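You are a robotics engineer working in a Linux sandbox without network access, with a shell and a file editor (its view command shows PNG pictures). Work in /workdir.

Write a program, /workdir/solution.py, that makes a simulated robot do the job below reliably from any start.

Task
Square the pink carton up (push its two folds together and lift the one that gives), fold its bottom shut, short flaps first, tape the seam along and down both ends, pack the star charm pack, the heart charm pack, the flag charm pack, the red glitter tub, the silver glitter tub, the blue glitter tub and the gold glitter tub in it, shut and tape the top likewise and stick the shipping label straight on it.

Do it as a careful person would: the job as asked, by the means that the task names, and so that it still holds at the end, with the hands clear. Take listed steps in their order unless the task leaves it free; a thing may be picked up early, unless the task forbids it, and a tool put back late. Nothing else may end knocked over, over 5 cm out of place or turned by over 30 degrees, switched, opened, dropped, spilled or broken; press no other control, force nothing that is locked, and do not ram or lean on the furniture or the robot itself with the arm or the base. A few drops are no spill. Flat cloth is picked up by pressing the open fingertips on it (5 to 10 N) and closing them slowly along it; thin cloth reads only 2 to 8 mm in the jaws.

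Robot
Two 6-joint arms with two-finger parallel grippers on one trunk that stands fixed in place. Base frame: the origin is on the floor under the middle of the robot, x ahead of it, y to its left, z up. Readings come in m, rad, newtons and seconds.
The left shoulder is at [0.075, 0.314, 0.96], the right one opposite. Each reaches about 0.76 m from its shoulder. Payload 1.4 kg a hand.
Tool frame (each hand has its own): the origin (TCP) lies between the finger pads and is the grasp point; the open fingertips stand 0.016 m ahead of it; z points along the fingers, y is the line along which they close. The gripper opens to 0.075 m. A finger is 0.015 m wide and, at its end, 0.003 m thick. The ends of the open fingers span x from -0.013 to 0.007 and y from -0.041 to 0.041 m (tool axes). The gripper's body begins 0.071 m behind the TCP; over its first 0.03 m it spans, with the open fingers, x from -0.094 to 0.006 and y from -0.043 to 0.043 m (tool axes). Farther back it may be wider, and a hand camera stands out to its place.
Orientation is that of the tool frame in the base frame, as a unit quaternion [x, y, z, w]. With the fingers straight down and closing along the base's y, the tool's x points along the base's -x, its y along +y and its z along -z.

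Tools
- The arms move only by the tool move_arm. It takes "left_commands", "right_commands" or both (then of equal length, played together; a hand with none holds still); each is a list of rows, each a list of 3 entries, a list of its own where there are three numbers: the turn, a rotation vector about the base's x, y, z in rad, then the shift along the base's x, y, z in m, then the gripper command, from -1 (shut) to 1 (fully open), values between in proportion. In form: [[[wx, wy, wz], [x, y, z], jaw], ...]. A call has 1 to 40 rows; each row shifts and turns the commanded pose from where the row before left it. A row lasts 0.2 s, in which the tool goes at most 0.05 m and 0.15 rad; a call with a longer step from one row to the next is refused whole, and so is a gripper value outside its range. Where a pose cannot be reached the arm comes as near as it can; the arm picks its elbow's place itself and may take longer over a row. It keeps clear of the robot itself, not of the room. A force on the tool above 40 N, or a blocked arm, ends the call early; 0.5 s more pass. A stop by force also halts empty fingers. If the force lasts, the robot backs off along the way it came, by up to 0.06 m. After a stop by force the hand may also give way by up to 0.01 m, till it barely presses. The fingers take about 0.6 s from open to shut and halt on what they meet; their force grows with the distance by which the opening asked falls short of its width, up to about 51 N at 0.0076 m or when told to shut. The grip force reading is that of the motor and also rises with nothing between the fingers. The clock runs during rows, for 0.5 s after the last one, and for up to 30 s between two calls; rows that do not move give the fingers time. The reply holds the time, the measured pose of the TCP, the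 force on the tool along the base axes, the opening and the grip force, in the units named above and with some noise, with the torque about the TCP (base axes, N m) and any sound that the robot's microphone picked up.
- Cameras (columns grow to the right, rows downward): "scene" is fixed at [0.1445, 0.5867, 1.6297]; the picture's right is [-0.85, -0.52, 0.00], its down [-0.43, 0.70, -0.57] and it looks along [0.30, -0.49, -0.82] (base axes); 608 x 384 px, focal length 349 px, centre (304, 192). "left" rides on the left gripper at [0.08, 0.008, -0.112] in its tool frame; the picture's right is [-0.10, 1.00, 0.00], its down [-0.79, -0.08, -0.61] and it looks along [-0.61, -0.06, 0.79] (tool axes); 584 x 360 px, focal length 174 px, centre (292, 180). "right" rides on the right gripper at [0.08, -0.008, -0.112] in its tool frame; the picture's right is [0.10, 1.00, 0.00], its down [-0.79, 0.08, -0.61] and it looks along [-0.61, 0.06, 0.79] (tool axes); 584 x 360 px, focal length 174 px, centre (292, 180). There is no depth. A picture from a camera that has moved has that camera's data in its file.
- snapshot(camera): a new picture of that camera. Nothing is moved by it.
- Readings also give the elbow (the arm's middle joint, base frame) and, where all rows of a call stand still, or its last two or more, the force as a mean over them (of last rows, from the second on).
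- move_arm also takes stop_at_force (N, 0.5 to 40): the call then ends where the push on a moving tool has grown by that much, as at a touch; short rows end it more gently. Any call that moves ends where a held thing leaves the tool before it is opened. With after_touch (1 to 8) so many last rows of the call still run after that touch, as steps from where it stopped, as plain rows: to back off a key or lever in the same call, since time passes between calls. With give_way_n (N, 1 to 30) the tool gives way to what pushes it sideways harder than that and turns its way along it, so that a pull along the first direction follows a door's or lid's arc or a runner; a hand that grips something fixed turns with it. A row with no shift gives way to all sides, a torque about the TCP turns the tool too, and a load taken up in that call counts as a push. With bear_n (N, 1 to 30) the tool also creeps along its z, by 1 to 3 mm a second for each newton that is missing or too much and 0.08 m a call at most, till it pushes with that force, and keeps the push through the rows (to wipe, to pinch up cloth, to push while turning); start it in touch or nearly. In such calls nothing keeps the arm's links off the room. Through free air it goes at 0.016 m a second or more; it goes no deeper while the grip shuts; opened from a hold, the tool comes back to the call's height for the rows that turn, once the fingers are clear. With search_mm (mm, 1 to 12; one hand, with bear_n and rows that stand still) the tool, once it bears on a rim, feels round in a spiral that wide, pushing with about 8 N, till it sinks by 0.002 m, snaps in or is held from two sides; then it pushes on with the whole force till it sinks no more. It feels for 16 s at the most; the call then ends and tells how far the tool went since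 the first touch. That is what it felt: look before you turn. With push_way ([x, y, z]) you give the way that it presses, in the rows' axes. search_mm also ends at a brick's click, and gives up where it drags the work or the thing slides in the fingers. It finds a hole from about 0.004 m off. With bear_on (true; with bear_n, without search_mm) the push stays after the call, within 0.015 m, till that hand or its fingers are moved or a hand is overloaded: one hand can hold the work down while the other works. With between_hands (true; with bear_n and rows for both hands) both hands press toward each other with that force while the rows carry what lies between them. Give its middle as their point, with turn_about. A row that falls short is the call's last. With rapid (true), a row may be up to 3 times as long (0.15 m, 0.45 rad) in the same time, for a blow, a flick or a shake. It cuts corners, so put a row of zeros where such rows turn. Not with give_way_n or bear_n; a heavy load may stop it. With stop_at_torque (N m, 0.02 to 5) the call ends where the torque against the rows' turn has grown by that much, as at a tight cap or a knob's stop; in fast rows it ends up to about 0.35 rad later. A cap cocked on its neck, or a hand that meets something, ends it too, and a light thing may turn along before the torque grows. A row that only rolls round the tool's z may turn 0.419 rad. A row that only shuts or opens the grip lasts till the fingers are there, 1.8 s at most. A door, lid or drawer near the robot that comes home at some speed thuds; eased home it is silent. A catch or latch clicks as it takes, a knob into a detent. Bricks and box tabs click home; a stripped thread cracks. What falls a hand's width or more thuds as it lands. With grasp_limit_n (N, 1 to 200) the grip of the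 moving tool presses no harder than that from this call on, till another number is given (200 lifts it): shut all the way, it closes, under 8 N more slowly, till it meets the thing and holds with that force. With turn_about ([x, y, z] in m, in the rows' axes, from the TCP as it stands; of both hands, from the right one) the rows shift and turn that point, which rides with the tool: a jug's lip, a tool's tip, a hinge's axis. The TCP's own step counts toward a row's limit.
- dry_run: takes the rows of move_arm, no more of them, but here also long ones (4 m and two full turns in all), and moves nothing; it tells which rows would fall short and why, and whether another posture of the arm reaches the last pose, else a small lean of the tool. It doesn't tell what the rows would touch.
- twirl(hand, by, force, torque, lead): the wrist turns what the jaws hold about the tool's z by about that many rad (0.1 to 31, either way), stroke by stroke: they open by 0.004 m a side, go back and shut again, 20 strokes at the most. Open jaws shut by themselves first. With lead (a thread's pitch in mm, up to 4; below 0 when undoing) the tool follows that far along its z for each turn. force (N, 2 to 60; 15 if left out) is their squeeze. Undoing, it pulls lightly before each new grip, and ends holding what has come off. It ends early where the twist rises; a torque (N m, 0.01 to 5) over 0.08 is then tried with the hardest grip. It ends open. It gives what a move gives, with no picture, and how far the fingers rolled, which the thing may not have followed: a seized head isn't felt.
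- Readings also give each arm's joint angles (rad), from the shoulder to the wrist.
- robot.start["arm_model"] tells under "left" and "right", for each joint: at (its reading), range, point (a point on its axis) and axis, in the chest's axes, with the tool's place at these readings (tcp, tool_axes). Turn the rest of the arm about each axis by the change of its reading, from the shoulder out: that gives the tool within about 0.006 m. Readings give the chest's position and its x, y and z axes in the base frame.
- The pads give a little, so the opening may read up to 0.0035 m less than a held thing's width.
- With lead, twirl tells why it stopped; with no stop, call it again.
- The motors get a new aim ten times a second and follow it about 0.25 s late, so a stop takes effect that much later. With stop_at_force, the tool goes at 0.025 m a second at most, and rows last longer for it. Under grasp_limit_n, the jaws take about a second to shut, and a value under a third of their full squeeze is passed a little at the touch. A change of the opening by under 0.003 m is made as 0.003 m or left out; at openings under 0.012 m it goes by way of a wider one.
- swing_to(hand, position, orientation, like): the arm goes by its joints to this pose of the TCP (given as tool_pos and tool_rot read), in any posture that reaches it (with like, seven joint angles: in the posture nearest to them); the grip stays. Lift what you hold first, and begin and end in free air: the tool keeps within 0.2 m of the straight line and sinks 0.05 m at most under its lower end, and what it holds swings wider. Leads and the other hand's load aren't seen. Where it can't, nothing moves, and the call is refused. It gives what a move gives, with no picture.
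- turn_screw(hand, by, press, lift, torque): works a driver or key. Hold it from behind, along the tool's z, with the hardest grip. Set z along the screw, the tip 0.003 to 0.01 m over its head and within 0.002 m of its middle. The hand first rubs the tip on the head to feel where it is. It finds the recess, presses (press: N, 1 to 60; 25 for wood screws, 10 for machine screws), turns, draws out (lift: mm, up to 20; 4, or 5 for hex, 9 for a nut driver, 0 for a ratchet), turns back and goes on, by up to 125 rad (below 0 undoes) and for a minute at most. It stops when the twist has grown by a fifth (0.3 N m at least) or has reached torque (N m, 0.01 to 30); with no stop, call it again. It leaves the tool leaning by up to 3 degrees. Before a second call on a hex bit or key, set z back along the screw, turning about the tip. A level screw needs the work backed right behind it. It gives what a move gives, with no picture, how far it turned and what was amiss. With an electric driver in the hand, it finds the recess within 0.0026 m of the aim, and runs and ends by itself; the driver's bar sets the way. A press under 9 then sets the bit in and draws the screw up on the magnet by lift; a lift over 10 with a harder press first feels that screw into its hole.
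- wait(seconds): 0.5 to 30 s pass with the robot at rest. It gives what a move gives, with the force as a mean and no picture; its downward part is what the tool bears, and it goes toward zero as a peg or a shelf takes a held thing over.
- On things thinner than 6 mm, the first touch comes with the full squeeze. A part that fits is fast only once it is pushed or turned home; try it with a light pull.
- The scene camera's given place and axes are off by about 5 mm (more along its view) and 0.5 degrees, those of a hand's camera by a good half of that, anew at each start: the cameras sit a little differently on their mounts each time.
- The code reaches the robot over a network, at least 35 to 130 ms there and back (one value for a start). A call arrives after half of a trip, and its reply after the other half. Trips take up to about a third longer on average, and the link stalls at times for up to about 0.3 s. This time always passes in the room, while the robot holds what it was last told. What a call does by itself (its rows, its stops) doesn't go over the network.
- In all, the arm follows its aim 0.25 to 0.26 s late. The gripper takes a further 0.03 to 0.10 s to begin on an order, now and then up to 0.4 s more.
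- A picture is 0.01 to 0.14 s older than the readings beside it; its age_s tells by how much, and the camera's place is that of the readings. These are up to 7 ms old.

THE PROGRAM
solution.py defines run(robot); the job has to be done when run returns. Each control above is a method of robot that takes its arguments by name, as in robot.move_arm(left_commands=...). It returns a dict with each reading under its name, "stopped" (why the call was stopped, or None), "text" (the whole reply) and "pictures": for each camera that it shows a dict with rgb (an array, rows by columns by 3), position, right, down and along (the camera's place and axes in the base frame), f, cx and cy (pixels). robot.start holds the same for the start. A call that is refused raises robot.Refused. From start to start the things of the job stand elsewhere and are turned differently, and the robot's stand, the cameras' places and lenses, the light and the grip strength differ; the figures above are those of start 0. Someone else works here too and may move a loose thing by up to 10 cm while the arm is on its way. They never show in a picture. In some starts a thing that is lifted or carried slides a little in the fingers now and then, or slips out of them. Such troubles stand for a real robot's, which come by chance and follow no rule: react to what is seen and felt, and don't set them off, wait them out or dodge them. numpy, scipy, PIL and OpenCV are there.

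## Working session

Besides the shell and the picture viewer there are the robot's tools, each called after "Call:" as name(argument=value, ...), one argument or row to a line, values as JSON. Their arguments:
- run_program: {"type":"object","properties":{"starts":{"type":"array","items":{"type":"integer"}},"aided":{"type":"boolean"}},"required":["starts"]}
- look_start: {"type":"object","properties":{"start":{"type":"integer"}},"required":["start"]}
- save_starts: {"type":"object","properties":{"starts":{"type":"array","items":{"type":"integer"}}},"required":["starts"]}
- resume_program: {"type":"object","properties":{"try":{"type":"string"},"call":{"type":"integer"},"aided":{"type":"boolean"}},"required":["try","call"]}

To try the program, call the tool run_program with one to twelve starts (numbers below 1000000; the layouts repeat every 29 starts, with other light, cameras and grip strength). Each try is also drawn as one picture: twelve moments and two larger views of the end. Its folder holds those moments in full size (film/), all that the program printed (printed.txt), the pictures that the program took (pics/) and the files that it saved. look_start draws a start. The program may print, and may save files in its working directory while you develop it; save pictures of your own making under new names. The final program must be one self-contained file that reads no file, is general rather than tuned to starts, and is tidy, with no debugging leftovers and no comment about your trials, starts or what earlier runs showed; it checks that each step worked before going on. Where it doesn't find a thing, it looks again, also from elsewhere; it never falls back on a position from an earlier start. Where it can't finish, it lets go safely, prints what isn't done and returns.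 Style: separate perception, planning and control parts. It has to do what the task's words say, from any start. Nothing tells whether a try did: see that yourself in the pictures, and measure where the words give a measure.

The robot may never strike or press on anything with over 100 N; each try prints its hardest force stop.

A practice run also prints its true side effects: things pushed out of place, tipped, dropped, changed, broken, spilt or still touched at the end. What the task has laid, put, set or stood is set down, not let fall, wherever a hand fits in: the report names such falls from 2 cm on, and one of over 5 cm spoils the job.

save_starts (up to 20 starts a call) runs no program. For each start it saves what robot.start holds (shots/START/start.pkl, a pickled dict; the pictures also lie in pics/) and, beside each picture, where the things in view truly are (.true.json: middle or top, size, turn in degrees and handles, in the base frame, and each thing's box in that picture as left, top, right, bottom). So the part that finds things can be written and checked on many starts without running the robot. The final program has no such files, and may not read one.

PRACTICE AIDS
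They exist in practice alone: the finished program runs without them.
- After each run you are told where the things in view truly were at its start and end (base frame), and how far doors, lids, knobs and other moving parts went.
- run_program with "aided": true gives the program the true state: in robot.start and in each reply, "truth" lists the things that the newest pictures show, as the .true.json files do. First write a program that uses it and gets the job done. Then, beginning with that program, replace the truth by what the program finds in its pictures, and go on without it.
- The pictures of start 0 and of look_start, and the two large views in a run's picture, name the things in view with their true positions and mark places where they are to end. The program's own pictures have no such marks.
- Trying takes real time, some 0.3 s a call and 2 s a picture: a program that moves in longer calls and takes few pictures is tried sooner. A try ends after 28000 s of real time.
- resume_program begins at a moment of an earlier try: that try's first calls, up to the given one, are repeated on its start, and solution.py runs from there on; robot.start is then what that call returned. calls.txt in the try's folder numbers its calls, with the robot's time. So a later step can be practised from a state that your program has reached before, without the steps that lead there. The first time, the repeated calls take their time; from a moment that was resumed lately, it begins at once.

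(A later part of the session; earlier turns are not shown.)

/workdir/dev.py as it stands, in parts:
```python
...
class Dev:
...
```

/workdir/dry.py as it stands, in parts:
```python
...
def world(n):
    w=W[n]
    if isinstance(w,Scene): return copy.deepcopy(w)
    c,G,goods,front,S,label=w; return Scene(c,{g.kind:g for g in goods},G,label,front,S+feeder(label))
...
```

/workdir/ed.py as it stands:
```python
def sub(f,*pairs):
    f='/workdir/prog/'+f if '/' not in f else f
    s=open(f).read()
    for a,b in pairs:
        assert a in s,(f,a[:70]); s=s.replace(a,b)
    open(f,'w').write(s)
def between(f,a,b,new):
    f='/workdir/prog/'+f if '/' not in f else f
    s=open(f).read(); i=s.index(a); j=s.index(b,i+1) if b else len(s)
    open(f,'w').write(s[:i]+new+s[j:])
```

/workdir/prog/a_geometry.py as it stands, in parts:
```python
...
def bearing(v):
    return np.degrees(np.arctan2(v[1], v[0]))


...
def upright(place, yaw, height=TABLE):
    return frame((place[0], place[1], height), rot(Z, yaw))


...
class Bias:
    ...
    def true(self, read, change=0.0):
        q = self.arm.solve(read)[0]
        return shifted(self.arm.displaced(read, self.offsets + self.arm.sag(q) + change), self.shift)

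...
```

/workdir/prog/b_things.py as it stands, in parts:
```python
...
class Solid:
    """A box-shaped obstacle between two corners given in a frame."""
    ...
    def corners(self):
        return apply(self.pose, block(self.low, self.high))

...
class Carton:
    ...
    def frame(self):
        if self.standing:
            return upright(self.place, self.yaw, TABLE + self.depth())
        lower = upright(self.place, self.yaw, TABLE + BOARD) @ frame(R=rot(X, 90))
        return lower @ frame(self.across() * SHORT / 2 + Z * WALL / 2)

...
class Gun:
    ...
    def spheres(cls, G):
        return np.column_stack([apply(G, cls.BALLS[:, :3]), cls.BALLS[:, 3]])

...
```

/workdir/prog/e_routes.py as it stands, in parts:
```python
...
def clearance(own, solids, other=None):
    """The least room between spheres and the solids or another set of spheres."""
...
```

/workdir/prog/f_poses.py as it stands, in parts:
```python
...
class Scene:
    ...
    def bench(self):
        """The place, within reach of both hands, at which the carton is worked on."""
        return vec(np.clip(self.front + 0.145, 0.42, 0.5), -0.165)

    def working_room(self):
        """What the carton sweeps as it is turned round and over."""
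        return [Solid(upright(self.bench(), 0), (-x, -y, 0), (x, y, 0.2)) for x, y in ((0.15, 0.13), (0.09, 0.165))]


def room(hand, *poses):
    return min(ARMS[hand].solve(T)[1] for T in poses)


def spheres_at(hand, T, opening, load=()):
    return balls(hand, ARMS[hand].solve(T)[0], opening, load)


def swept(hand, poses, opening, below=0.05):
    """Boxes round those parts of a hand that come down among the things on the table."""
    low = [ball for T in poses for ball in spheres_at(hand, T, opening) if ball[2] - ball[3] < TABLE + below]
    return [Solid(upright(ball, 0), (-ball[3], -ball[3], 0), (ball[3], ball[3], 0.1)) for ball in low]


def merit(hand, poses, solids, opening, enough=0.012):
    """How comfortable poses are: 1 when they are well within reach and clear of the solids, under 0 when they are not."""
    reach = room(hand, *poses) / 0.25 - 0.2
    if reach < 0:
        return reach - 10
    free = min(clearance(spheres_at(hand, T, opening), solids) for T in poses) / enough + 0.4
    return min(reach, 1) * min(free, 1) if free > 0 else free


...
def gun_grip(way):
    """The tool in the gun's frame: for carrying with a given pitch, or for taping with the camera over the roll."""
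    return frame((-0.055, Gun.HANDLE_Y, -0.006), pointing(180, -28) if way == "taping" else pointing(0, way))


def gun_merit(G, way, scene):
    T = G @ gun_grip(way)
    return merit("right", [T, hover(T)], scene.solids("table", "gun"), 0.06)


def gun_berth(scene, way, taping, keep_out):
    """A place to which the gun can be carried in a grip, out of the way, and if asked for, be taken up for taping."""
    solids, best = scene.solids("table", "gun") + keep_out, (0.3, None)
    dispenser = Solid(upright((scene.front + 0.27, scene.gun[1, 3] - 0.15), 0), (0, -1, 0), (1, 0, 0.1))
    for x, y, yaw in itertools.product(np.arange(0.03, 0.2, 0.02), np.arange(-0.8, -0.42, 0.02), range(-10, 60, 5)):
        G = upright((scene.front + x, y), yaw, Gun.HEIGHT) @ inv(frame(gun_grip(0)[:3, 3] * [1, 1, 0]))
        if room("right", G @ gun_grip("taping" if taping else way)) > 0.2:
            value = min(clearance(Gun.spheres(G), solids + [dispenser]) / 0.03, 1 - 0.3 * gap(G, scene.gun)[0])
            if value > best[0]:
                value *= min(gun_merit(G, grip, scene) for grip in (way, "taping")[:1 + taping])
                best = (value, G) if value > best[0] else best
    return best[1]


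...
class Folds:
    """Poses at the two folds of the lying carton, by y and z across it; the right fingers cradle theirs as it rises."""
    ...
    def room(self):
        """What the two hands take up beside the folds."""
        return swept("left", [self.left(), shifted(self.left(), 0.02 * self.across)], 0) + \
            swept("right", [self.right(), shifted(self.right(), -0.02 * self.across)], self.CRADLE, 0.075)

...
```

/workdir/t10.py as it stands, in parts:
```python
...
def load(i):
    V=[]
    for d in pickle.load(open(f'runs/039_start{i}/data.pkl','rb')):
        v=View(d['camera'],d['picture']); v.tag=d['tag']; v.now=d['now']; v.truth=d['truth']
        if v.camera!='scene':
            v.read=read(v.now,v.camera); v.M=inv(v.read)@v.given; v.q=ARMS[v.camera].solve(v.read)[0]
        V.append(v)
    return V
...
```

```bash
cd /workdir; cat prog/c_sight.py
```

```text
from b_things import *

# ---------------------------------------------------------------------------------------------------------------------
# Perception: pictures, and fitting the outlines of models to them
# ---------------------------------------------------------------------------------------------------------------------

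BALL = np.array([unit(p) for p in itertools.product((-1, 0, 1), repeat=3) if any(p)])


def sample(image, pixels):
    flat = np.asarray(pixels, np.float32).reshape(-1, 2).clip(-1e4, 1e4)
    padded = np.resize(flat, (-(-len(flat) // 1024) * 1024, 2)).reshape(-1, 1024, 2)
    values = cv2.remap(image, padded[..., 0], padded[..., 1], cv2.INTER_LINEAR, borderMode=cv2.BORDER_REPLICATE)
    return values.reshape((-1,) + image.shape[2:])[:len(flat)].reshape(np.shape(pixels)[:-1] + image.shape[2:])


def balanced(rgb):
    """The picture with its colour cast taken out, judged by the grey table and walls."""
    few = rgb[::3, ::3].reshape(-1, 3)
    log = np.log(few + 4)
    red, blue = log[:, 0] - log[:, 1], log[:, 2] - log[:, 1]
    grey = (few[:, 1] > 50) & (few.max(1) < 250) & (abs(red) < 0.13) & (abs(blue) < 0.2)
    cast = vec(np.median(red[grey]), 0, np.median(blue[grey])) if grey.sum() > 300 else np.zeros(3)
    return (rgb * np.exp(-cast)).astype(np.float32)


def grid(low, high, height, step):
    """Level points in rows along x and columns along y."""
    x, y = np.meshgrid(*(np.arange(a, b, step) for a, b in zip(low, high)), indexing="ij")
    return np.dstack([x, y, np.full_like(x, height)])


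def camera_pose(picture):
    return frame(picture["position"], axes(picture["along"], x=picture["right"]))


class View:
    """A picture, the pose of the camera that took it, and which of its pixels the robot itself hides."""

    # Ranges of log(red / green) and log(blue / green), and a mix of the channels that steps across the colour's edge.
    COLOURS = {"pink": ((0.15, 0.85), (-0.06, 0.35), (1.0, -1.8, 0.8)),
               "orange": ((0.3, 1.5), (-4.0, -0.55), (0.7, 0.3, -1.0)),
               "blue": ((-4.0, -0.25), (0.3, 3.0), (-1.0, 0.0, 1.0))}

    def __init__(self, camera, picture):
        self.camera, self.given = camera, camera_pose(picture)
        self.pose = self.given
        self.rgb = cv2.GaussianBlur(balanced(np.asarray(picture["rgb"], np.float32)), (0, 0), 0.6)
        self.f, self.centre = picture["f"], vec(picture["cx"] - 0.5, picture["cy"] - 0.5)
        self.clear = np.zeros(self.rgb.shape[:2], np.float32)
        self.clear[2:-2, 2:-2] = 1
        self.layers = {}

    def pixels(self, local):
        return local[..., :2] / np.maximum(local[..., 2:], 2e-3) * self.f + self.centre

    def project(self, points):
        return self.pixels(apply(inv(self.pose), points))

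    def silhouette(self, parts):
        """The mask of convex parts, given in the camera's frame."""
        mask = np.zeros(self.rgb.shape[:2], np.uint8)
        for part in parts:
            if part[:, 2].max() > 0.01:
                hull = cv2.convexHull((self.pixels(part).clip(-2e4, 2e4) * 16).astype(np.int32))
                cv2.fillConvexPoly(mask, hull, 1, shift=4)
        return mask

    def hide(self, parts, T=np.eye(4), margin=6):
        mask = self.silhouette([apply(inv(self.pose) @ T, part) for part in parts])
        self.clear[cv2.dilate(mask, np.ones((2 * margin + 1,) * 2, np.uint8)) > 0] = 0

    def hide_balls(self, spheres):
        self.hide([ball[:3] + ball[3] * BALL for ball in spheres if apply(inv(self.pose), ball[:3])[2] > ball[3]], margin=1)

    def above_row(self, row):
        """A copy in which all that lies above a row is in sight."""
        other = copy.copy(self)
        other.clear = np.zeros_like(self.clear)
        other.clear[2:row, 2:-2] = 1
        return other

    def lookup(self, points):
        """The colours at points of the room, and which of the points are in sight."""
        pixels = self.project(points)
        return sample(self.rgb, pixels), sample(self.clear, pixels) > 0.99

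    def table_grey(self):
        rgb, seen = self.lookup(grid((0.3, -0.7), (0.75, 0.4), TABLE, 0.01))
        grey = seen & (rgb.min(2) > 0.85 * rgb.max(2)) & (rgb.min(2) > 60)
        return np.median(rgb[grey]) if grey.sum() > 20 else 160.0

    def layer(self, colour):
        """Where a colour is, and a measure of it that changes linearly across an edge."""
        if colour == "black":
            light = self.rgb.mean(2)
            return np.float32(light < 0.45 * np.percentile(light[::4, ::4], 80)), -light
        if colour == "lit pink":
            mask, amount = self.layer("pink")
            red = self.rgb[..., 0]
            return mask * (red > 0.78 * cv2.dilate(red * mask, np.ones((9, 9), np.uint8))), red + 0.5 * amount
        if colour not in self.layers:
            (red_low, red_high), (blue_low, blue_high), mix = self.COLOURS[colour]
            log = np.log(self.rgb + 4)
            red, blue = log[..., 0] - log[..., 1], log[..., 2] - log[..., 1]
            mask = (red > red_low) & (red < red_high) & (blue > blue_low) & (blue < blue_high) & (self.rgb.max(2) > 28)
            self.layers[colour] = mask.astype(np.float32), self.rgb @ np.float32(mix)
        return self.layers[colour]


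def ramp(value, low, high):
    return np.clip((value - low) / (high - low), 0, 1)


class Plan:
    """What several views show at one height, seen from straight above, and how much of each colour is where."""

    def __init__(self, views, low, high, height, step):
        self.points, self.step = grid(low, high, height, step), step
        total, weights = np.full(self.points.shape, 1e-6), np.full(self.points.shape[:2], 1e-6)
        for view in views:
            rgb, seen = view.lookup(self.points)
            ray = view.pose[:3, 3] - self.points
            weight = seen * (ray[..., 2].clip(0) / (ray * ray).sum(2)) ** 3
            total += rgb * (weight / view.table_grey())[..., None]
            weights += weight
        self.seen, self.rgb = weights > 0.002, np.float32(total / weights[..., None])
        log = np.log(self.rgb + 0.03)
        red, blue, light = log[..., 0] - log[..., 1], log[..., 2] - log[..., 1], self.rgb.mean(2)
        around = cv2.medianBlur(np.uint8(100 * light.clip(0.75, 1.2)), 2 * round(0.05 / step) + 1) / 100
        light, tint = light / around, np.hypot(red, blue)
        slopes = [cv2.Sobel(cv2.GaussianBlur(np.log(self.rgb + 0.15), (0, 0), 0.001 / step), -1, *way) / (8 * step)
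                  for way in ((1, 0), (0, 1))]
        self.layers = {
            "edge": ramp(np.linalg.norm(np.dstack(slopes), axis=2), 20, 120),
            "teal": ramp(red, -0.1, -0.3) * ramp(abs(blue), 0.35, 0.2) * ramp(light, 0.3, 0.5),
            "red": ramp(red, 0.25, 0.6) * ramp(abs(blue), 0.6, 0.35) * ramp(self.rgb[..., 0], 0.4, 0.6),
            "blue": ramp(blue, 0.1, 0.3) * ramp(red, -0.05, -0.2) * ramp(self.rgb[..., 2], 0.25, 0.4),
            "yellow": ramp(blue, -0.15, -0.45) * ramp(red, 0.4, 0.28) * ramp(light, 0.6, 0.85),
            "orange": ramp(blue, -0.3, -0.6) * ramp(red, 0.25, 0.4),
            "cream": ramp(blue, -0.03, -0.09) * ramp(tint, 0.45, 0.3) * ramp(light, 0.95, 1.15),
            "white": ramp(tint, 0.3, 0.15) * ramp(light, 1.0, 1.25),
            "pale": ramp(light, 0.9, 1.2),
            "charcoal": ramp(light, 0.9, 0.6) * ramp(light, 0.1, 0.22) * ramp(red, 0.7, 0.4),
            "wood": ramp(red - blue, 0.25, 0.45) * ramp(blue, -0.1, -0.2),
            "table": ramp(tint, 0.22, 0.14) * ramp(red - blue, 0.09, 0.04) * ramp(light, 0.45, 0.6)}

    def layer(self, name):
        values = 1 - self.layers[name[4:]] if name.startswith("not ") else self.layers[name]
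        return np.float32(values * self.seen)

    def match(self, zones, shape, yaws, taken=()):
        """The place and yaw at which rings of given colours fit best, and the score, from 0 to 1.

        A zone is (inner size, outer size, colour); shape(u, v) is the size of the ring that a point lies on.
        """
        span = np.arange(-round(0.065 / self.step), round(0.065 / self.step) + 1) * self.step
        x, y = np.meshgrid(span, span, indexing="ij")
        free = np.ones(self.seen.shape, bool)
        for place in taken:
            free &= np.linalg.norm(self.points[..., :2] - place, axis=2) > 0.033
        scores = []
        for yaw in yaws:
            size, score = shape(x * cos(yaw) + y * sin(yaw), y * cos(yaw) - x * sin(yaw)), free * 1.0
            for inner, outer, colour in zones:
                ring = np.float32(ramp(size, inner - self.step / 2, inner + self.step / 2) *
                                  ramp(size, outer + self.step / 2, outer - self.step / 2))
                share = cv2.filter2D(self.layer(colour), -1, ring / ring.sum(), borderType=cv2.BORDER_CONSTANT)
                score = score * share.clip(0) ** (1 / len(zones))
            scores.append(score)
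        k, row, column = np.unravel_index(np.argmax(scores), np.shape(scores))
        return self.points[row, column, :2], yaws[k], scores[k][row, column]


def outline(view, parts, spacing=6.0):
    """Points on the joint outline of convex parts in the camera's frame: the two corners that each lies between,
    its share of the way from the first to the second, and the outward normal in the picture."""
    corners = np.vstack(parts)
    pixels, ends, shares, normals, first = view.pixels(corners), [], [], [], 0
    for part in parts:
        if part[:, 2].min() > 0.01:
            hull = first + cv2.convexHull(np.float32(pixels[first:first + len(part)]), returnPoints=False).ravel()
            for a, b in zip(hull, np.roll(hull, -1)):
                along = pixels[b] - pixels[a]
                length = np.hypot(*along)
                count = min(int(length / spacing + 0.6), 60)
                ends += [(a, b)] * count
                shares += [(k + 0.5) / count for k in range(count)]
                normals += [(along[1] / length, -along[0] / length)] * count if count else []
        first += len(part)
    if not ends:
        return np.zeros((0, 2), int), np.zeros((0, 1)), np.zeros((0, 2))
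    ends, shares, normals = np.array(ends), np.array(shares)[:, None], np.array(normals)
    at, covered = view.pixels(between(corners, ends, shares)), view.silhouette(parts).astype(np.float32)
    keep = (sample(view.clear, at) > 0.99) & (sample(covered, at + 1.5 * normals) + sample(covered, at + 4 * normals) < 0.6)
    return ends[keep], shares[keep], normals[keep]


def between(corners, ends, shares):
    return corners[..., ends[:, 0], :] * (1 - shares) + corners[..., ends[:, 1], :] * shares


def find_edges(view, colour, pixels, normals, reach):
    """Offsets along the normals to where the colour ends, and which of them were found."""
    mask, amount = view.layer(colour)
    steps = np.arange(-reach - 3, reach + 3.01, 0.5)
    lines = pixels[:, None] + steps[None, :, None] * normals[:, None]
    inside, level, clear = sample(mask, lines) > 0.5, sample(amount, lines), sample(view.clear, lines) > 0.99
    slope = level[:, 5:-7] - level[:, 7:-5]
    fits = inside[:, :-12] & inside[:, 3:-9] & ~inside[:, 12:] & clear[:, :-12] & clear[:, 12:] & (slope > 2.0)
    fits &= (slope >= level[:, 4:-8] - level[:, 6:-6]) & (slope >= level[:, 6:-6] - level[:, 8:-4])
    score = np.where(fits, np.sqrt(abs(slope)) * np.exp(-0.5 * (steps[6:-6] / (0.7 * reach)) ** 2), 0)
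    best, rows = score.argmax(1), np.arange(len(pixels))
    before, at, after = (level[rows, best + 5 + k] - level[rows, best + 7 + k] for k in (-1, 0, 1))
    fine = 0.5 * (before - after) / np.minimum(before - 2 * at + after, -1e-6)
    return steps[6:-6][best] + 0.5 * np.clip(fine, -1, 1), score[rows, best] > 0


@dataclass
class Fit:
    values: np.ndarray
    covariance: np.ndarray
    agreement: float
    count: int


def fit_outline(model, start, covariance, views, reaches, wobble=(0.001, 0.002)):
    """Fits the values of a model to the outlines in several views, with a Gaussian prior.

    model(values) gives the convex parts by colour and the pose of each view's camera. Each camera may also be off by
    `wobble` (m, rad) on its own. `agreement` is the share of the visible outline that lies on an edge of its colour.
    """
    prior = np.linalg.inv(covariance)
    own_prior = np.diag(np.repeat(wobble, 3) ** -2.0)
    values, own = np.array(start, float), np.zeros((len(views), 6))
    for reach in reaches:
        tried = [model(values + step) for step in np.vstack([np.zeros(len(values)), 1e-5 * np.eye(len(values))])]
        hessian, gradient, systems, seen, met = prior.copy(), prior @ (start - values), [], 0, 0
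        stacked = {colour: np.array([np.vstack(parts[colour]) for parts, _ in tried]) for colour in tried[0][0]}
        for index, view in enumerate(views):
            cameras = np.array([poses[index] for _, poses in tried]) @ twist(own[index])
            rows, errors = [np.zeros((0, len(values) + 6))], [np.zeros(0)]
            for colour, parts in tried[0][0].items():
                ends, shares, normals = outline(view, [apply(inv(cameras[0]), part) for part in parts])
                if len(ends):
                    points = between((stacked[colour] - cameras[:, None, :3, 3]) @ cameras[:, :3, :3], ends, shares)
                    p = points[0]
                    offsets, found = find_edges(view, colour, view.pixels(p), normals, reach)
                    pull = np.column_stack([normals, -(normals * p[:, :2]).sum(1) / p[:, 2]]) * view.f / p[:, 2:]
                    slopes = ((points[1:] - p) * pull).sum(2).T / 1e-5
                    rows.append(np.hstack([slopes, -pull, np.cross(pull, p)])[found])
                    errors.append(offsets[found])
                    seen, met = seen + len(ends), met + (found & (abs(offsets) < 1.6)).sum()
            J, error = np.vstack(rows), np.concatenate(errors)
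            weight = 1 / (1 + (error / (0.3 * reach)) ** 2) / (0.6 + 0.15 * reach) ** 2
            H, g = J.T @ (J * weight[:, None]), J.T @ (weight * error)
            solved = np.linalg.solve(H[-6:, -6:] + own_prior, np.column_stack([H[-6:, :-6], g[-6:] - own_prior @ own[index]]))
            hessian += H[:-6, :-6] - H[:-6, -6:] @ solved[:, :-1]
            gradient += g[:-6] - H[:-6, -6:] @ solved[:, -1]
            systems.append(solved)
        step = np.linalg.solve(hessian, gradient)
        values = values + step
        own += np.array([solved[:, -1] - solved[:, :-1] @ step for solved in systems])
    return Fit(values, np.linalg.inv(hessian), met / max(seen, 1), int(met))
```

```bash
cd /workdir; cat prog/d_finders.py; nproc; free -g
```

```text
from c_sight import *
from scipy.linalg import block_diag

# ---------------------------------------------------------------------------------------------------------------------
# Perception: calibrating the arms on the flat carton, and finding the things of the job
# ---------------------------------------------------------------------------------------------------------------------


def spread(*deviations):
    return np.diag(np.hstack(deviations) ** 2)


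class Optics:
    """Knows where the cameras truly are, and turns pictures into views."""

    # The readings are close to the truth in the middle of the work space; most of their error is in the wrist.
    MIDDLE = vec(0.05, 0.62, 1.52, 0.98, 1.53, 0.2)
    OFFSETS, OFFSET_SPREAD = vec(0, 0.009, 0.006, 0, 0, 0), vec(0.01, 0.007, 0.009, 0.045, 0.03, 0.045)

    def __init__(self, pictures, tools):
        self.given = {hand: inv(tools[hand]) @ camera_pose(pictures[hand]) for hand in HANDS}
        self.biases = {hand: self.bias(hand, np.r_[self.OFFSETS, np.zeros(9)]) for hand in HANDS}
        self.scene = np.eye(4)

    def bias(self, hand, values):
        arm = ARMS[hand]
        error = arm.pose(self.MIDDLE + values[:6] + arm.sag(self.MIDDLE))[:3, 3] - arm.pose(self.MIDDLE)[:3, 3]
        return Bias(arm, self.given[hand] @ twist(values[9:]), values[:6], values[6:9] - error)

    def view(self, camera, picture, opening, arms):
        """`arms` are spheres round those parts of the robot that may be in the way."""
        view = View(camera, picture)
        self.place(view)
        view.hide_balls(arms)
        if camera in HANDS:
            view.hide(hand_parts(opening), view.pose @ inv(self.biases[camera].mount))
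        return view

    def place(self, view):
        if view.camera in HANDS:
            bias = self.biases[view.camera]
            view.pose = bias.true(view.given @ inv(self.given[view.camera])) @ bias.mount
        else:
            view.pose = view.given @ self.scene

    def fit_mount(self, hand, views):
        """The camera's place on the tool, from the outline of the open fingers."""
        bare = [view.above_row(205) for view in views if view.camera == hand]
        fingers = {"black": finger_parts(0.075)}
        return fit_outline(lambda x: (fingers, [self.given[hand] @ twist(x)] * len(bare)), np.zeros(6),
                           spread([0.003] * 3, [0.004] * 3), bare, (14, 7, 3, 2), (1e-5, 1e-5))

    def calibrate(self, views, carton):
        """Fits the errors of both arms and all cameras to many views of the flat carton."""
        start = [*carton.place, np.radians(carton.yaw), *np.zeros(6)]
        priors = [spread(0.02, 0.02, 0.05, 0.005, 0.005, 0.008, [0.009] * 3)]
        for hand in HANDS:
            mount = self.fit_mount(hand, views)
            start += [*self.OFFSETS, 0, 0, 0, *mount.values]
            priors += [spread(self.OFFSET_SPREAD, [0.0025] * 3), mount.covariance + spread([0.001] * 3, [0.005] * 3)]
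        joints = {}
        for view in views:
            if view.camera in HANDS:
                q = ARMS[view.camera].solve(view.given @ inv(self.given[view.camera]))[0]
                joints[view] = q + ARMS[view.camera].sag(q)

        def model(x):
            self.biases = {hand: self.bias(hand, values) for hand, values in zip(HANDS, x[9:].reshape(2, 15))}
            self.scene, poses = twist(x[3:9]), []
            for view in views:
                bias = self.biases.get(view.camera)
                poses.append(shifted(bias.arm.pose(joints[view] + bias.offsets), bias.shift) @ bias.mount if bias
                             else view.given @ self.scene)
            return {"lit pink": replace(carton, place=x[:2], yaw=np.degrees(x[2])).upper_face()}, poses

        fit = fit_outline(model, np.array(start), block_diag(*priors), views, (30, 30, 20, 12, 7, 4, 3, 3))
        for view, pose in zip(views, model(fit.values)[1]):
            view.pose = pose
        return replace(carton, place=fit.values[:2], yaw=np.degrees(fit.values[2])), fit.agreement


def find_thing(views, kind, low, high, taken=(), base=TABLE):
    """The best match for a kind of thing within an area, and its score."""
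    def yaws(first, last, step):
        return np.arange(first, last, step) if kind.symmetry else [0.0]

    height, margin = base + kind.height, kind.half + 0.015
    plan = Plan(views, np.subtract(low, margin), np.add(high, margin), height, 0.002)
    place, yaw, _ = plan.match(kind.zones, kind.shape, yaws(-kind.symmetry / 2, kind.symmetry / 2, 9), taken)
    plan = Plan(views, place - margin - 0.025, place + margin + 0.025, height, 0.001)
    place, yaw, score = plan.match(kind.zones, kind.shape, yaws(yaw - 9, yaw + 10, 1.5), taken)
    return Thing(kind, place, yaw), score


def find_goods(views, kinds, low, high, taken):
    """Those of the goods that are found in an area; the silver tub comes last, as the other tubs' rims resemble it."""
    found = {}
    for kind in sorted(kinds, key=lambda kind: "silver" in kind.name):
        thing, score = find_thing(views, kind, low, high, taken + [other.place for other in found.values()])
        if score > 0.62:
            found[kind] = thing
    return found


def search_carton(views, guess, span, turn):
    """The place and yaw, roughly, at which the carton's shape covers the most pink and the least else."""
    masks = []
    for view in views:
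        pink = view.layer("pink")[0] * view.clear
        masks.append(cv2.resize(2 * pink - view.clear, None, fx=0.25, fy=0.25, interpolation=cv2.INTER_AREA) / (pink.sum() + 500))
    best = -np.inf, guess
    for yaw in guess.yaw + np.arange(-turn, turn + 1, 7.5):
        corners = np.vstack(replace(guess, yaw=yaw).parts())
        for shift in grid((-span, -span), (span + 0.001, span + 0.001), 0.0, 0.02).reshape(-1, 3):
            score = 0
            for view, mask in zip(views, masks):
                hull = cv2.convexHull((view.project(corners + shift).clip(-2e4, 2e4) * 4).astype(np.int32))
                score += mask[cv2.fillConvexPoly(np.zeros(mask.shape, np.uint8), hull, 1, shift=4) > 0].sum()
            if score > best[0]:
                best = score, replace(guess, place=guess.place + shift[:2], yaw=yaw)
    return best[1]


def fit_carton(views, guess, lean=6.0, flaps=15.0):
    """The carton that fits the pink outline best; lean and flaps tell how far those may be from the guess."""
    def carton(x):
        return replace(guess, place=x[:2], yaw=np.degrees(x[2]), lean=np.degrees(x[3]), flaps=tuple(np.degrees(x[4:])))

    start = np.r_[guess.place, np.radians([guess.yaw, guess.lean, *guess.flaps])]
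    prior = spread(0.02, 0.02, np.radians([8, lean, *np.broadcast_to(flaps, 4)]) + 1e-4)
    poses = [view.pose for view in views]
    fit = fit_outline(lambda x: ({"pink": carton(x).parts()}, poses), start, prior, views, (20, 14, 9, 6, 4, 3), (0.0015, 0.004))
    return carton(fit.values), fit


def fit_gun(views, guess, held=False):
    """The gun's pose, from the outlines of its roll and handle; lying on the table it has but three freedoms."""
    prior = spread(0.008, 0.004, 0.008, 0.03, 0.12, 0.03) if held else spread(0.012, 0.012, 1e-4, 1e-4, 1e-4, 0.12)
    poses = [view.pose for view in views]
    fit = fit_outline(lambda x: (Gun.parts(guess @ twist(x)), poses), np.zeros(6), prior, views, (14, 9, 6, 4, 3))
    return guess @ twist(fit.values), fit


def find_gun(views, low, high):
    """The pose of the gun lying anywhere in an area, and the score of the match."""
    roll, score = find_thing(views, ROLL, low, high)
    plan = Plan(views, roll.place - 0.22, roll.place + 0.22, Gun.HEIGHT + 0.01, 0.003)
    handle = np.array([(x, Gun.HANDLE_Y, 0) for x in np.linspace(-0.14, -0.04, 12)])
    poses = [upright(roll.place, yaw, Gun.HEIGHT) @ frame(-Gun.HUB) for yaw in range(-180, 180, 2)]
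    pixels = (np.array([apply(G, handle)[:, :2] for G in poses]) - plan.points[0, 0, :2]) / plan.step
    blue = sample(cv2.GaussianBlur(plan.layer("blue"), (0, 0), 2), pixels[..., ::-1]).mean(1)
    return fit_gun(views, poses[blue.argmax()])[0], min(score, 2 * blue.max())


def survey_table(views, known):
    """The x of the table's front edge, and boxes round all that stands on it besides the known solids."""
    plan = Plan(views, (0.17, -0.95), (0.9, 0.6), TABLE, 0.004)
    wood = plan.layer("wood")[:, 70:-70].mean(1)
    front = plan.points[np.flatnonzero(wood[:80] > 0.5 * wood.max()).max(), 0, 0] + plan.step
    taken = (cv2.blur(plan.layer("not table"), (3, 3)) > 0.4) & (abs(plan.points[..., 0] - front - 0.225) < 0.205)
    for solid in known:
        taken &= solid.distance(plan.points) > 0.012 + min(0.06, 1.1 * (solid.corners()[:, 2].max() - TABLE))
    taken = cv2.morphologyEx(np.uint8(taken), cv2.MORPH_CLOSE, np.ones((3, 3)))
    count, labels = cv2.connectedComponents(cv2.morphologyEx(taken, cv2.MORPH_OPEN, np.ones((5, 5))))
    solids = []
    for blob in (plan.points[labels == label] for label in range(1, count)):
        low, size = blob.min(0), np.ptp(blob, axis=0)
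        if size[1] > 0.3 and low[0] > front + 0.3:
            solids.append(Solid(frame(low, rot(Y, 18)), (0, 0, 0), (0.1, size[1], 0.31)))
        elif len(blob) > 80:
            solids.append(Solid(frame(low), (0, 0, 0), size + 0.09 * Z))
    return front, solids
2
               total        used        free      shared  buff/cache   available
Mem:               3           0           3           0           0           3
Swap:              0           0           0
```

```bash
cd /workdir; cat > t31.py <<'E'
from dry import *
s=world(7); print(s.front, s.gun[:3,3], bearing(s.gun[:,0]), s.carton)
for c in s.clutter: print(c.corners().min(0), c.corners().max(0))
print(s.bench())
for k in Folds(s.carton).room(): print(k.corners().min(0), k.corners().max(0))
E
python3 t31.py; ls shots; cat src/survey_solution.py | head -30; ls src
```

```text
0.21400000000000005 [ 0.432 -0.633  0.769] 3.5839671830504134 Carton(place=array([ 0.333, -0.264]), yaw=np.float64(-75.87637277745532), lean=88, standing=False, floored=False, flaps=(0.0, 0.0, 0.0, 0.0))
[0.238 0.342 0.74 ] [0.502 0.598 0.83 ]
[ 0.346 -0.95   0.74 ] [ 0.442 -0.806  0.83 ]
[0.362 0.214 0.74 ] [0.45  0.306 0.83 ]
[ 0.566 -0.95   0.74 ] [ 0.642 -0.862  0.83 ]
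[0.574 0.198 0.74 ] [0.642 0.266 0.83 ]
[ 0.59  -0.478  0.709] [ 0.781 -0.07   1.035]
[0.539 0.003 0.74 ] [0.661 0.123 0.815]
[0.515 0.032 0.808] [0.561 0.094 0.82 ]
[ 0.42  -0.165]
[ 0.293 -0.125  0.74 ] [ 0.365 -0.053  0.84 ]
[ 0.259 -0.118  0.74 ] [ 0.363 -0.014  0.84 ]
[ 0.166 -0.144  0.74 ] [ 0.222 -0.088  0.84 ]
[ 0.327 -0.135  0.74 ] [ 0.343 -0.119  0.84 ]
[ 0.316 -0.129  0.74 ] [ 0.344 -0.101  0.84 ]
[ 0.305 -0.123  0.74 ] [ 0.351 -0.077  0.84 ]
[ 0.327 -0.139  0.74 ] [ 0.343 -0.123  0.84 ]
[ 0.318 -0.137  0.74 ] [ 0.346 -0.109  0.84 ]
[ 0.307 -0.133  0.74 ] [ 0.353 -0.087  0.84 ]
[ 0.288 -0.106  0.74 ] [ 0.36  -0.034  0.84 ]
[ 0.254 -0.098  0.74 ] [0.358 0.006 0.84 ]
[ 0.162 -0.125  0.74 ] [ 0.218 -0.069  0.84 ]
[ 0.322 -0.116  0.74 ] [ 0.338 -0.1    0.84 ]
[ 0.311 -0.11   0.74 ] [ 0.339 -0.082  0.84 ]
[ 0.3   -0.104  0.74 ] [ 0.346 -0.058  0.84 ]
[ 0.322 -0.119  0.74 ] [ 0.338 -0.103  0.84 ]
[ 0.313 -0.118  0.74 ] [ 0.341 -0.09   0.84 ]
[ 0.302 -0.113  0.74 ] [ 0.348 -0.067  0.84 ]
[ 0.388 -0.57   0.74 ] [ 0.46  -0.498  0.84 ]
[ 0.369 -0.611  0.74 ] [ 0.473 -0.507  0.84 ]
[ 0.281 -0.637  0.74 ] [ 0.337 -0.581  0.84 ]
[ 0.388 -0.497  0.74 ] [ 0.404 -0.481  0.84 ]
[ 0.382 -0.508  0.74 ] [ 0.41 -0.48  0.84]
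[ 0.378 -0.525  0.74 ] [ 0.424 -0.479  0.84 ]
[ 0.415 -0.538  0.74 ] [ 0.431 -0.522  0.84 ]
[ 0.412 -0.554  0.74 ] [ 0.44  -0.526  0.84 ]
[ 0.409 -0.573  0.74 ] [ 0.455 -0.527  0.84 ]
[ 0.393 -0.59   0.74 ] [ 0.465 -0.518  0.84 ]
[ 0.374 -0.63   0.74 ] [ 0.478 -0.526  0.84 ]
[ 0.285 -0.657  0.74 ] [ 0.341 -0.601  0.84 ]
[ 0.393 -0.516  0.74 ] [ 0.409 -0.5    0.84 ]
[ 0.387 -0.528  0.74 ] [ 0.415 -0.5    0.84 ]
[ 0.383 -0.545  0.74 ] [ 0.429 -0.499  0.84 ]
[ 0.42  -0.557  0.74 ] [ 0.436 -0.541  0.84 ]
[ 0.417 -0.573  0.74 ] [ 0.445 -0.545  0.84 ]
[ 0.414 -0.592  0.74 ] [ 0.46  -0.546  0.84 ]
0
1
10
11
12
13
14
15
16
17
18
19
2
20
21
22
23
24
25
26
27
28
3
4
5
6
7
8
9
import sys,pickle; sys.path.insert(0,'/workdir/prog')
from g_rig import *
SURVEY={'left':[(0.72,-0.03,2.58,-0.67,1.26,-1.58),(0.38,-0.25,2.28,0.17,0.86,-0.66),(0.14,0.72,1.28,1.02,0.6,0.34),(1.02,0.94,1.03,0.26,1.57,1.59),(0.5,0.13,2.58,-0.6,1.26,1.69),(1.03,0.69,0.9,1.17,2.18,0.06),(1.14,1.27,0.67,0.06,2.15,-0.92)],
'right':[(-0.32,0.02,2.58,-0.75,1.69,-1.56),(-0.66,0.07,2.07,0.48,1.0,-0.82),(-0.91,0.63,1.66,0.93,0.44,-0.46),(-0.12,0.66,1.41,1.22,1.03,0.39),(1.06,0.61,1.61,0.93,2.56,-0.74),(0.86,0.36,1.88,0.77,2.56,1.1),(0.6,0.0,2.57,-0.64,1.84,1.56)]}
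PARK={h:frame((0.3,0.42*SIDE[h],0.98),pointing(0,20)) for h in HANDS}
def run(robot):
    r=Rig(robot); S=FURNITURE+[Solid(frame(),(0.2,-1,0),(1,1,0.83)),Solid(frame(),(0.6,-0.6,0),(1,0.1,1.05))]; data=[]
    def shot(c,tag):
        s=robot.snapshot(camera=c); data.append(dict(camera=c,tag=tag,picture=s['pictures'][c],truth=s.get('truth'),now={k:v for k,v in r.now.items() if k not in('pictures','truth','text')}))
    def go(g):
        try: r.travel(g,S,OPEN)
        except Trouble as e: print(e,[v for k,v in r.now.items() if 'reach' in k])
    go(PARK); shot('scene','park')
    for h in HANDS:
        shot(h,'park')
        for q in SURVEY[h]:
            go({h:ARMS[h].pose(vec(*q))}); shot(h,'calib')
        for T in ([eye((0.5,0.0,TABLE),0.34,pointing(-40,22)),eye((0.5,0.17,TABLE),0.34,pointing(-15,18))] if h=='left' else [eye((0.5,-0.55,TABLE),0.34,pointing(-25,22))]):
            go({h:T}); shot(h,'top')
        go({h:PARK[h]})
    pickle.dump(data,open('data.pkl','wb')); print(r.now['time'])
__pycache__
ctl.py
dev.py
exp.py
exp2.py
exp3.py
exp4.py
kin.py
route.py
survey_solution.py
vis.py
```

View /workdir/shots/7/pics/000_scene.png

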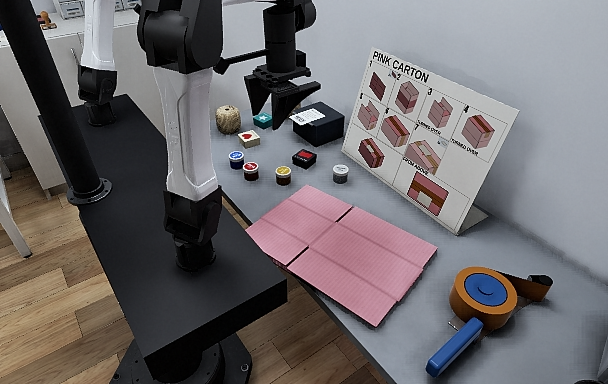

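```bash
cd /workdir; cat > t31.py <<'E'
from dry import *
scene=world(7)
keep=scene.working_room()+Folds(scene.carton).room()
way=max((15, 28, 0, 42), key=lambda pitch: gun_merit(scene.gun, pitch, scene)); print(way)
dispenser = Solid(upright((scene.front + 0.27, scene.gun[1, 3] - 0.15), 0), (0, -1, 0), (1, 0, 0.1))
solids=scene.solids("table","gun")+keep
out=[]
for x, y, yaw in itertools.product(np.arange(0.03, 0.24, 0.02), np.arange(-0.8, -0.42, 0.02), range(-30, 60, 5)):
    G = upright((scene.front + x, y), yaw, Gun.HEIGHT) @ inv(frame(gun_grip(0)[:3, 3] * [1, 1, 0]))
    c=clearance(Gun.spheres(G), solids + [dispenser])
    if c>0: out.append((round(c,3),round(x,2),round(y,2),yaw,round(room("right", G @ gun_grip(way)),2),round(gun_merit(G,way,scene),2)))
for o in sorted(out)[::-1][:25]: print(*o)
E
python3 t31.py
```

```text
15
0.019 0.03 -0.8 25 -0.1 -10.99
0.018 0.09 -0.8 30 -0.29 -11.73
0.017 0.23 -0.72 5 -0.28 -11.57
0.017 0.23 -0.74 15 -0.43 -12.2
0.015 0.07 -0.8 30 -0.23 -11.48
0.015 0.05 -0.8 30 -0.17 -11.26
0.015 0.03 -0.8 30 -0.12 -11.06
0.014 0.23 -0.74 10 -0.42 -12.14
0.014 0.21 -0.74 10 -0.31 -11.73
0.014 0.15 -0.76 20 -0.2 -11.32
0.014 0.13 -0.76 20 -0.12 -11.01
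0.014 0.11 -0.76 20 0.23 -10.72
0.014 0.03 -0.78 15 0.43 0.59
0.013 0.11 -0.78 30 -0.21 -11.41
0.013 0.11 -0.78 25 -0.2 -11.34
0.013 0.09 -0.8 35 -0.3 -11.8
0.013 0.05 -0.8 25 -0.16 -11.19
0.012 0.23 -0.7 0 -0.15 -11.04
0.011 0.19 -0.76 15 -0.36 -11.94
0.011 0.17 -0.76 15 -0.27 -11.59
0.011 0.15 -0.76 15 -0.19 -11.25
0.011 0.13 -0.76 15 -0.11 -10.94
0.011 0.11 -0.76 15 0.27 -10.65
0.011 0.03 -0.8 20 0.03 -10.92
0.01 0.23 -0.72 10 -0.29 -11.63
```

```bash
cd /workdir; python3 - <<'E'
from ed import *
between('f_poses.py','def swept(','def merit(','''def swept(hand, poses, opening):
    """Boxes round those parts of a hand that come down among the things on the table."""
    low = [ball for T in poses for ball in spheres_at(hand, T, opening) if ball[2] - ball[3] < TABLE + 0.075]
    return [Solid(frame(ball[:3]), -ball[3] - vec(0, 0, 0.012), (ball[3], ball[3], 0.1)) for ball in low]


''')
sub('f_poses.py',("self.CRADLE, 0.075)","self.CRADLE)"),("keep_out, (0.3, None)","keep_out, (0.1, None)"))
E
time python3 dry.py
```

```text
0
t=206 cpu=6
   lay the gun aside: things -0.005@descend:25
1 t=231 cpu=6
4
t=215 cpu=6
   square the carton up: clutter -0.018@square:28
   fold the bottom's long flaps: clutter -0.002@fold_long_flaps:124
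6
t=228 cpu=7
   lay the gun aside: things -0.005@descend:25
   fold the bottom's long flaps: clutter -0.002@fold_long_flaps:124
7
t=232 cpu=7
   lay the gun aside: things -0.005@descend:25
   square the carton up: clutter -0.022@square:39
   stand it bottom up: clutter -0.083@stand:48, room r 0.089@stand:48
   fold the bottom's long flaps: clutter -0.002@fold_long_flaps:124
8 t=198 cpu=5
10
t=209 cpu=6
   lay the gun aside: things -0.005@descend:25
14 t=199 cpu=6
19
t=230 cpu=7
   lay the gun aside: things -0.005@descend:25
20 t=213 cpu=6
24 t=180 cpu=5
28
t=197 cpu=6
   lay the gun aside: clutter 0.004@put:149, things -0.005@descend:25
   stand it bottom up: clutter -0.008@stand:48
real	1m13.548s
user	1m13.531s
sys	0m0.107s
```

```bash
cd /workdir; python3 - <<'E'
import json
for n in range(29):
    t=json.load(open(f'shots/{n}/pics/000_scene.true.json'))
    t=t if isinstance(t,list) else t.get('things',t)
    d={x['name']:x for x in t}
    c=d.get('pink carton'); g=d.get('blue tape gun')
    print(n,c and (c['centre'],c['yaw']),g and (g['centre'][:2],g['yaw']))
print([k for k in d])
E
```

```text
0 ([0.515, -0.09, 0.742], -95.0) None
1 ([0.525, -0.235, 0.742], -90.0) None
2 None None
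3 ([0.437, -0.142, 0.742], -91.0) None
4 None None
5 ([0.504, -0.208, 0.742], -79.0) None
6 ([0.425, -0.185, 0.742], -90.0) None
7 None None
8 ([0.485, -0.244, 0.742], -83.0) None
9 ([0.495, -0.134, 0.742], -87.0) None
10 ([0.525, -0.135, 0.742], -90.0) None
11 ([0.477, -0.186, 0.742], -86.0) None
12 ([0.443, -0.225, 0.742], -87.0) None
13 ([0.533, -0.14, 0.742], -90.0) None
14 ([0.548, -0.272, 0.742], -103.0) None
15 ([0.444, -0.24, 0.742], -88.0) None
16 None None
17 ([0.449, -0.149, 0.742], -77.0) None
18 ([0.405, -0.112, 0.742], -87.0) None
19 ([0.522, -0.22, 0.742], -83.0) None
20 ([0.536, -0.272, 0.742], -87.0) None
21 ([0.494, -0.222, 0.742], -84.0) None
22 None None
23 ([0.528, -0.268, 0.742], -86.0) None
24 ([0.503, -0.235, 0.742], -92.0) None
25 ([0.431, -0.277, 0.742], -97.0) None
26 ([0.422, -0.236, 0.742], -95.0) None
27 None None
28 ([0.4, -0.202, 0.742], -73.0) None
['pink carton', 'star charm pack', 'pink carton inside', 'heart charm pack', 'flag charm pack', 'red glitter tub', 'silver glitter tub', 'blue glitter tub', 'gold glitter tub', 'shipping label', 'pink carton left wall', 'pink carton left bottom flap', 'pink carton front bottom flap', 'pink carton left top flap', 'pink carton front top flap', 'pink carton back wall']
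```

```bash
cd /workdir; python3 - <<'E'
import json
for n in range(29):
    d={}
    for cam in ('left','right','scene'):
        t=json.load(open(f'shots/{n}/pics/000_{cam}.true.json'))
        t=t if isinstance(t,list) else t.get('things',t)
        d.update({x['name']:x for x in t})
    c=d.get('pink carton') or d.get('pink carton inside') or d.get('pink carton back wall'); g=d.get('blue tape gun')
    print(n,c and (c['name'][11:],c['centre'][:2],c['yaw']),g and (g['centre'][:2],g['yaw']), d.get('shipping label',{}).get('centre'))
E
```

```text
0 ('', [0.515, -0.09], -95.0) None [0.621, 0.141, 0.815]
1 ('', [0.525, -0.235], -90.0) None [0.673, 0.02, 0.815]Traceback (most recent call last):
  File "<stdin>", line 9, in <module>
KeyError: 'centre'
```

```bash
cd /workdir; python3 - <<'E'
import json
for n in range(29):
    d={}
    for cam in ('left','right','scene'):
        t=json.load(open(f'shots/{n}/pics/000_{cam}.true.json'))
        t=t if isinstance(t,list) else t.get('things',t)
        d.update({x['name']:x for x in t if 'centre' in x})
    c=d.get('pink carton') or d.get('pink carton inside') or d.get('pink carton back wall'); g=d.get('blue tape gun')
    print(n,c and (c['name'][11:],c['centre'][:2],c['yaw']),g and (g['centre'][:2],g['yaw']), d.get('shipping label',{}).get('centre'))
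E
```

```text
0 ('', [0.515, -0.09], -95.0) None [0.621, 0.141, 0.815]
1 ('', [0.525, -0.235], -90.0) None [0.673, 0.02, 0.815]
2 None None [0.573, 0.07, 0.815]
3 ('', [0.437, -0.142], -91.0) None [0.554, 0.112, 0.815]Traceback (most recent call last):
  File "<stdin>", line 9, in <module>
KeyError: 'yaw'
```

```bash
cd /workdir; python3 - <<'E'
import json
for n in range(29):
    d={}
    for cam in ('left','right','scene'):
        t=json.load(open(f'shots/{n}/pics/000_{cam}.true.json'))
        t=t if isinstance(t,list) else t.get('things',t)
        d.update({x['name']:x for x in t if 'centre' in x})
    c=d.get('pink carton') or d.get('pink carton inside') or d.get('pink carton back wall'); g=d.get('blue tape gun')
    print(n,c and (c['name'][11:],c['centre'][:2],c.get('yaw')),g and (g['centre'][:2],g.get('yaw')), d.get('shipping label',{}).get('centre'))
E
```

```text
0 ('', [0.515, -0.09], -95.0) None [0.621, 0.141, 0.815]
1 ('', [0.525, -0.235], -90.0) None [0.673, 0.02, 0.815]
2 None None [0.573, 0.07, 0.815]
3 ('', [0.437, -0.142], -91.0) None [0.554, 0.112, 0.815]
4 (' back wall', [0.408, -0.371], None) None [0.589, 0.011, 0.815]
5 ('', [0.504, -0.208], -79.0) None [0.683, 0.137, 0.815]
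6 ('', [0.425, -0.185], -90.0) None [0.573, 0.07, 0.815]
7 (' back wall', [0.373, -0.409], None) None [0.571, 0.065, 0.815]
8 ('', [0.485, -0.244], -83.0) None [0.744, 0.068, 0.815]
9 ('', [0.495, -0.134], -87.0) None [0.647, 0.134, 0.815]
10 ('', [0.525, -0.135], -90.0) None [0.673, 0.12, 0.815]
11 ('', [0.477, -0.186], -86.0) None [0.627, 0.01, 0.815]
12 ('', [0.443, -0.225], -87.0) None [0.623, 0.07, 0.815]
13 ('', [0.533, -0.14], -90.0) None [0.732, 0.116, 0.815]
14 ('', [0.548, -0.272], -103.0) None [0.695, 0.023, 0.815]
15 ('', [0.444, -0.24], -88.0) None [0.691, 0.058, 0.815]
16 (' back wall', [0.528, -0.358], None) None [0.684, 0.074, 0.815]
17 ('', [0.449, -0.149], -77.0) None [0.635, 0.082, 0.815]
18 ('', [0.405, -0.112], -87.0) None [0.642, 0.135, 0.815]
19 ('', [0.522, -0.22], -83.0) None [0.685, 0.062, 0.815]
20 ('', [0.536, -0.272], -87.0) None [0.689, -0.021, 0.815]
21 ('', [0.494, -0.222], -84.0) None [0.721, 0.043, 0.815]
22 (' back wall', [0.497, -0.299], None) None [0.667, 0.192, 0.815]
23 ('', [0.528, -0.268], -86.0) None [0.681, -0.002, 0.815]
24 ('', [0.503, -0.235], -92.0) None [0.723, 0.02, 0.815]
25 ('', [0.431, -0.277], -97.0) None [0.614, -0.031, 0.815]
26 ('', [0.422, -0.236], -95.0) None [0.64, 0.049, 0.815]
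27 None None [0.745, 0.026, 0.815]
28 ('', [0.4, -0.202], -73.0) None [0.634, 0.146, 0.815]
```

```bash
cd /workdir; cat > solution.py <<'E'
import sys; sys.path.insert(0,'/workdir')
from dev import *
def run(robot): Dev(robot,verbose=('gun','room','square','stand','flaps'),peek=()).run()
E
```

```text
(no output)
```

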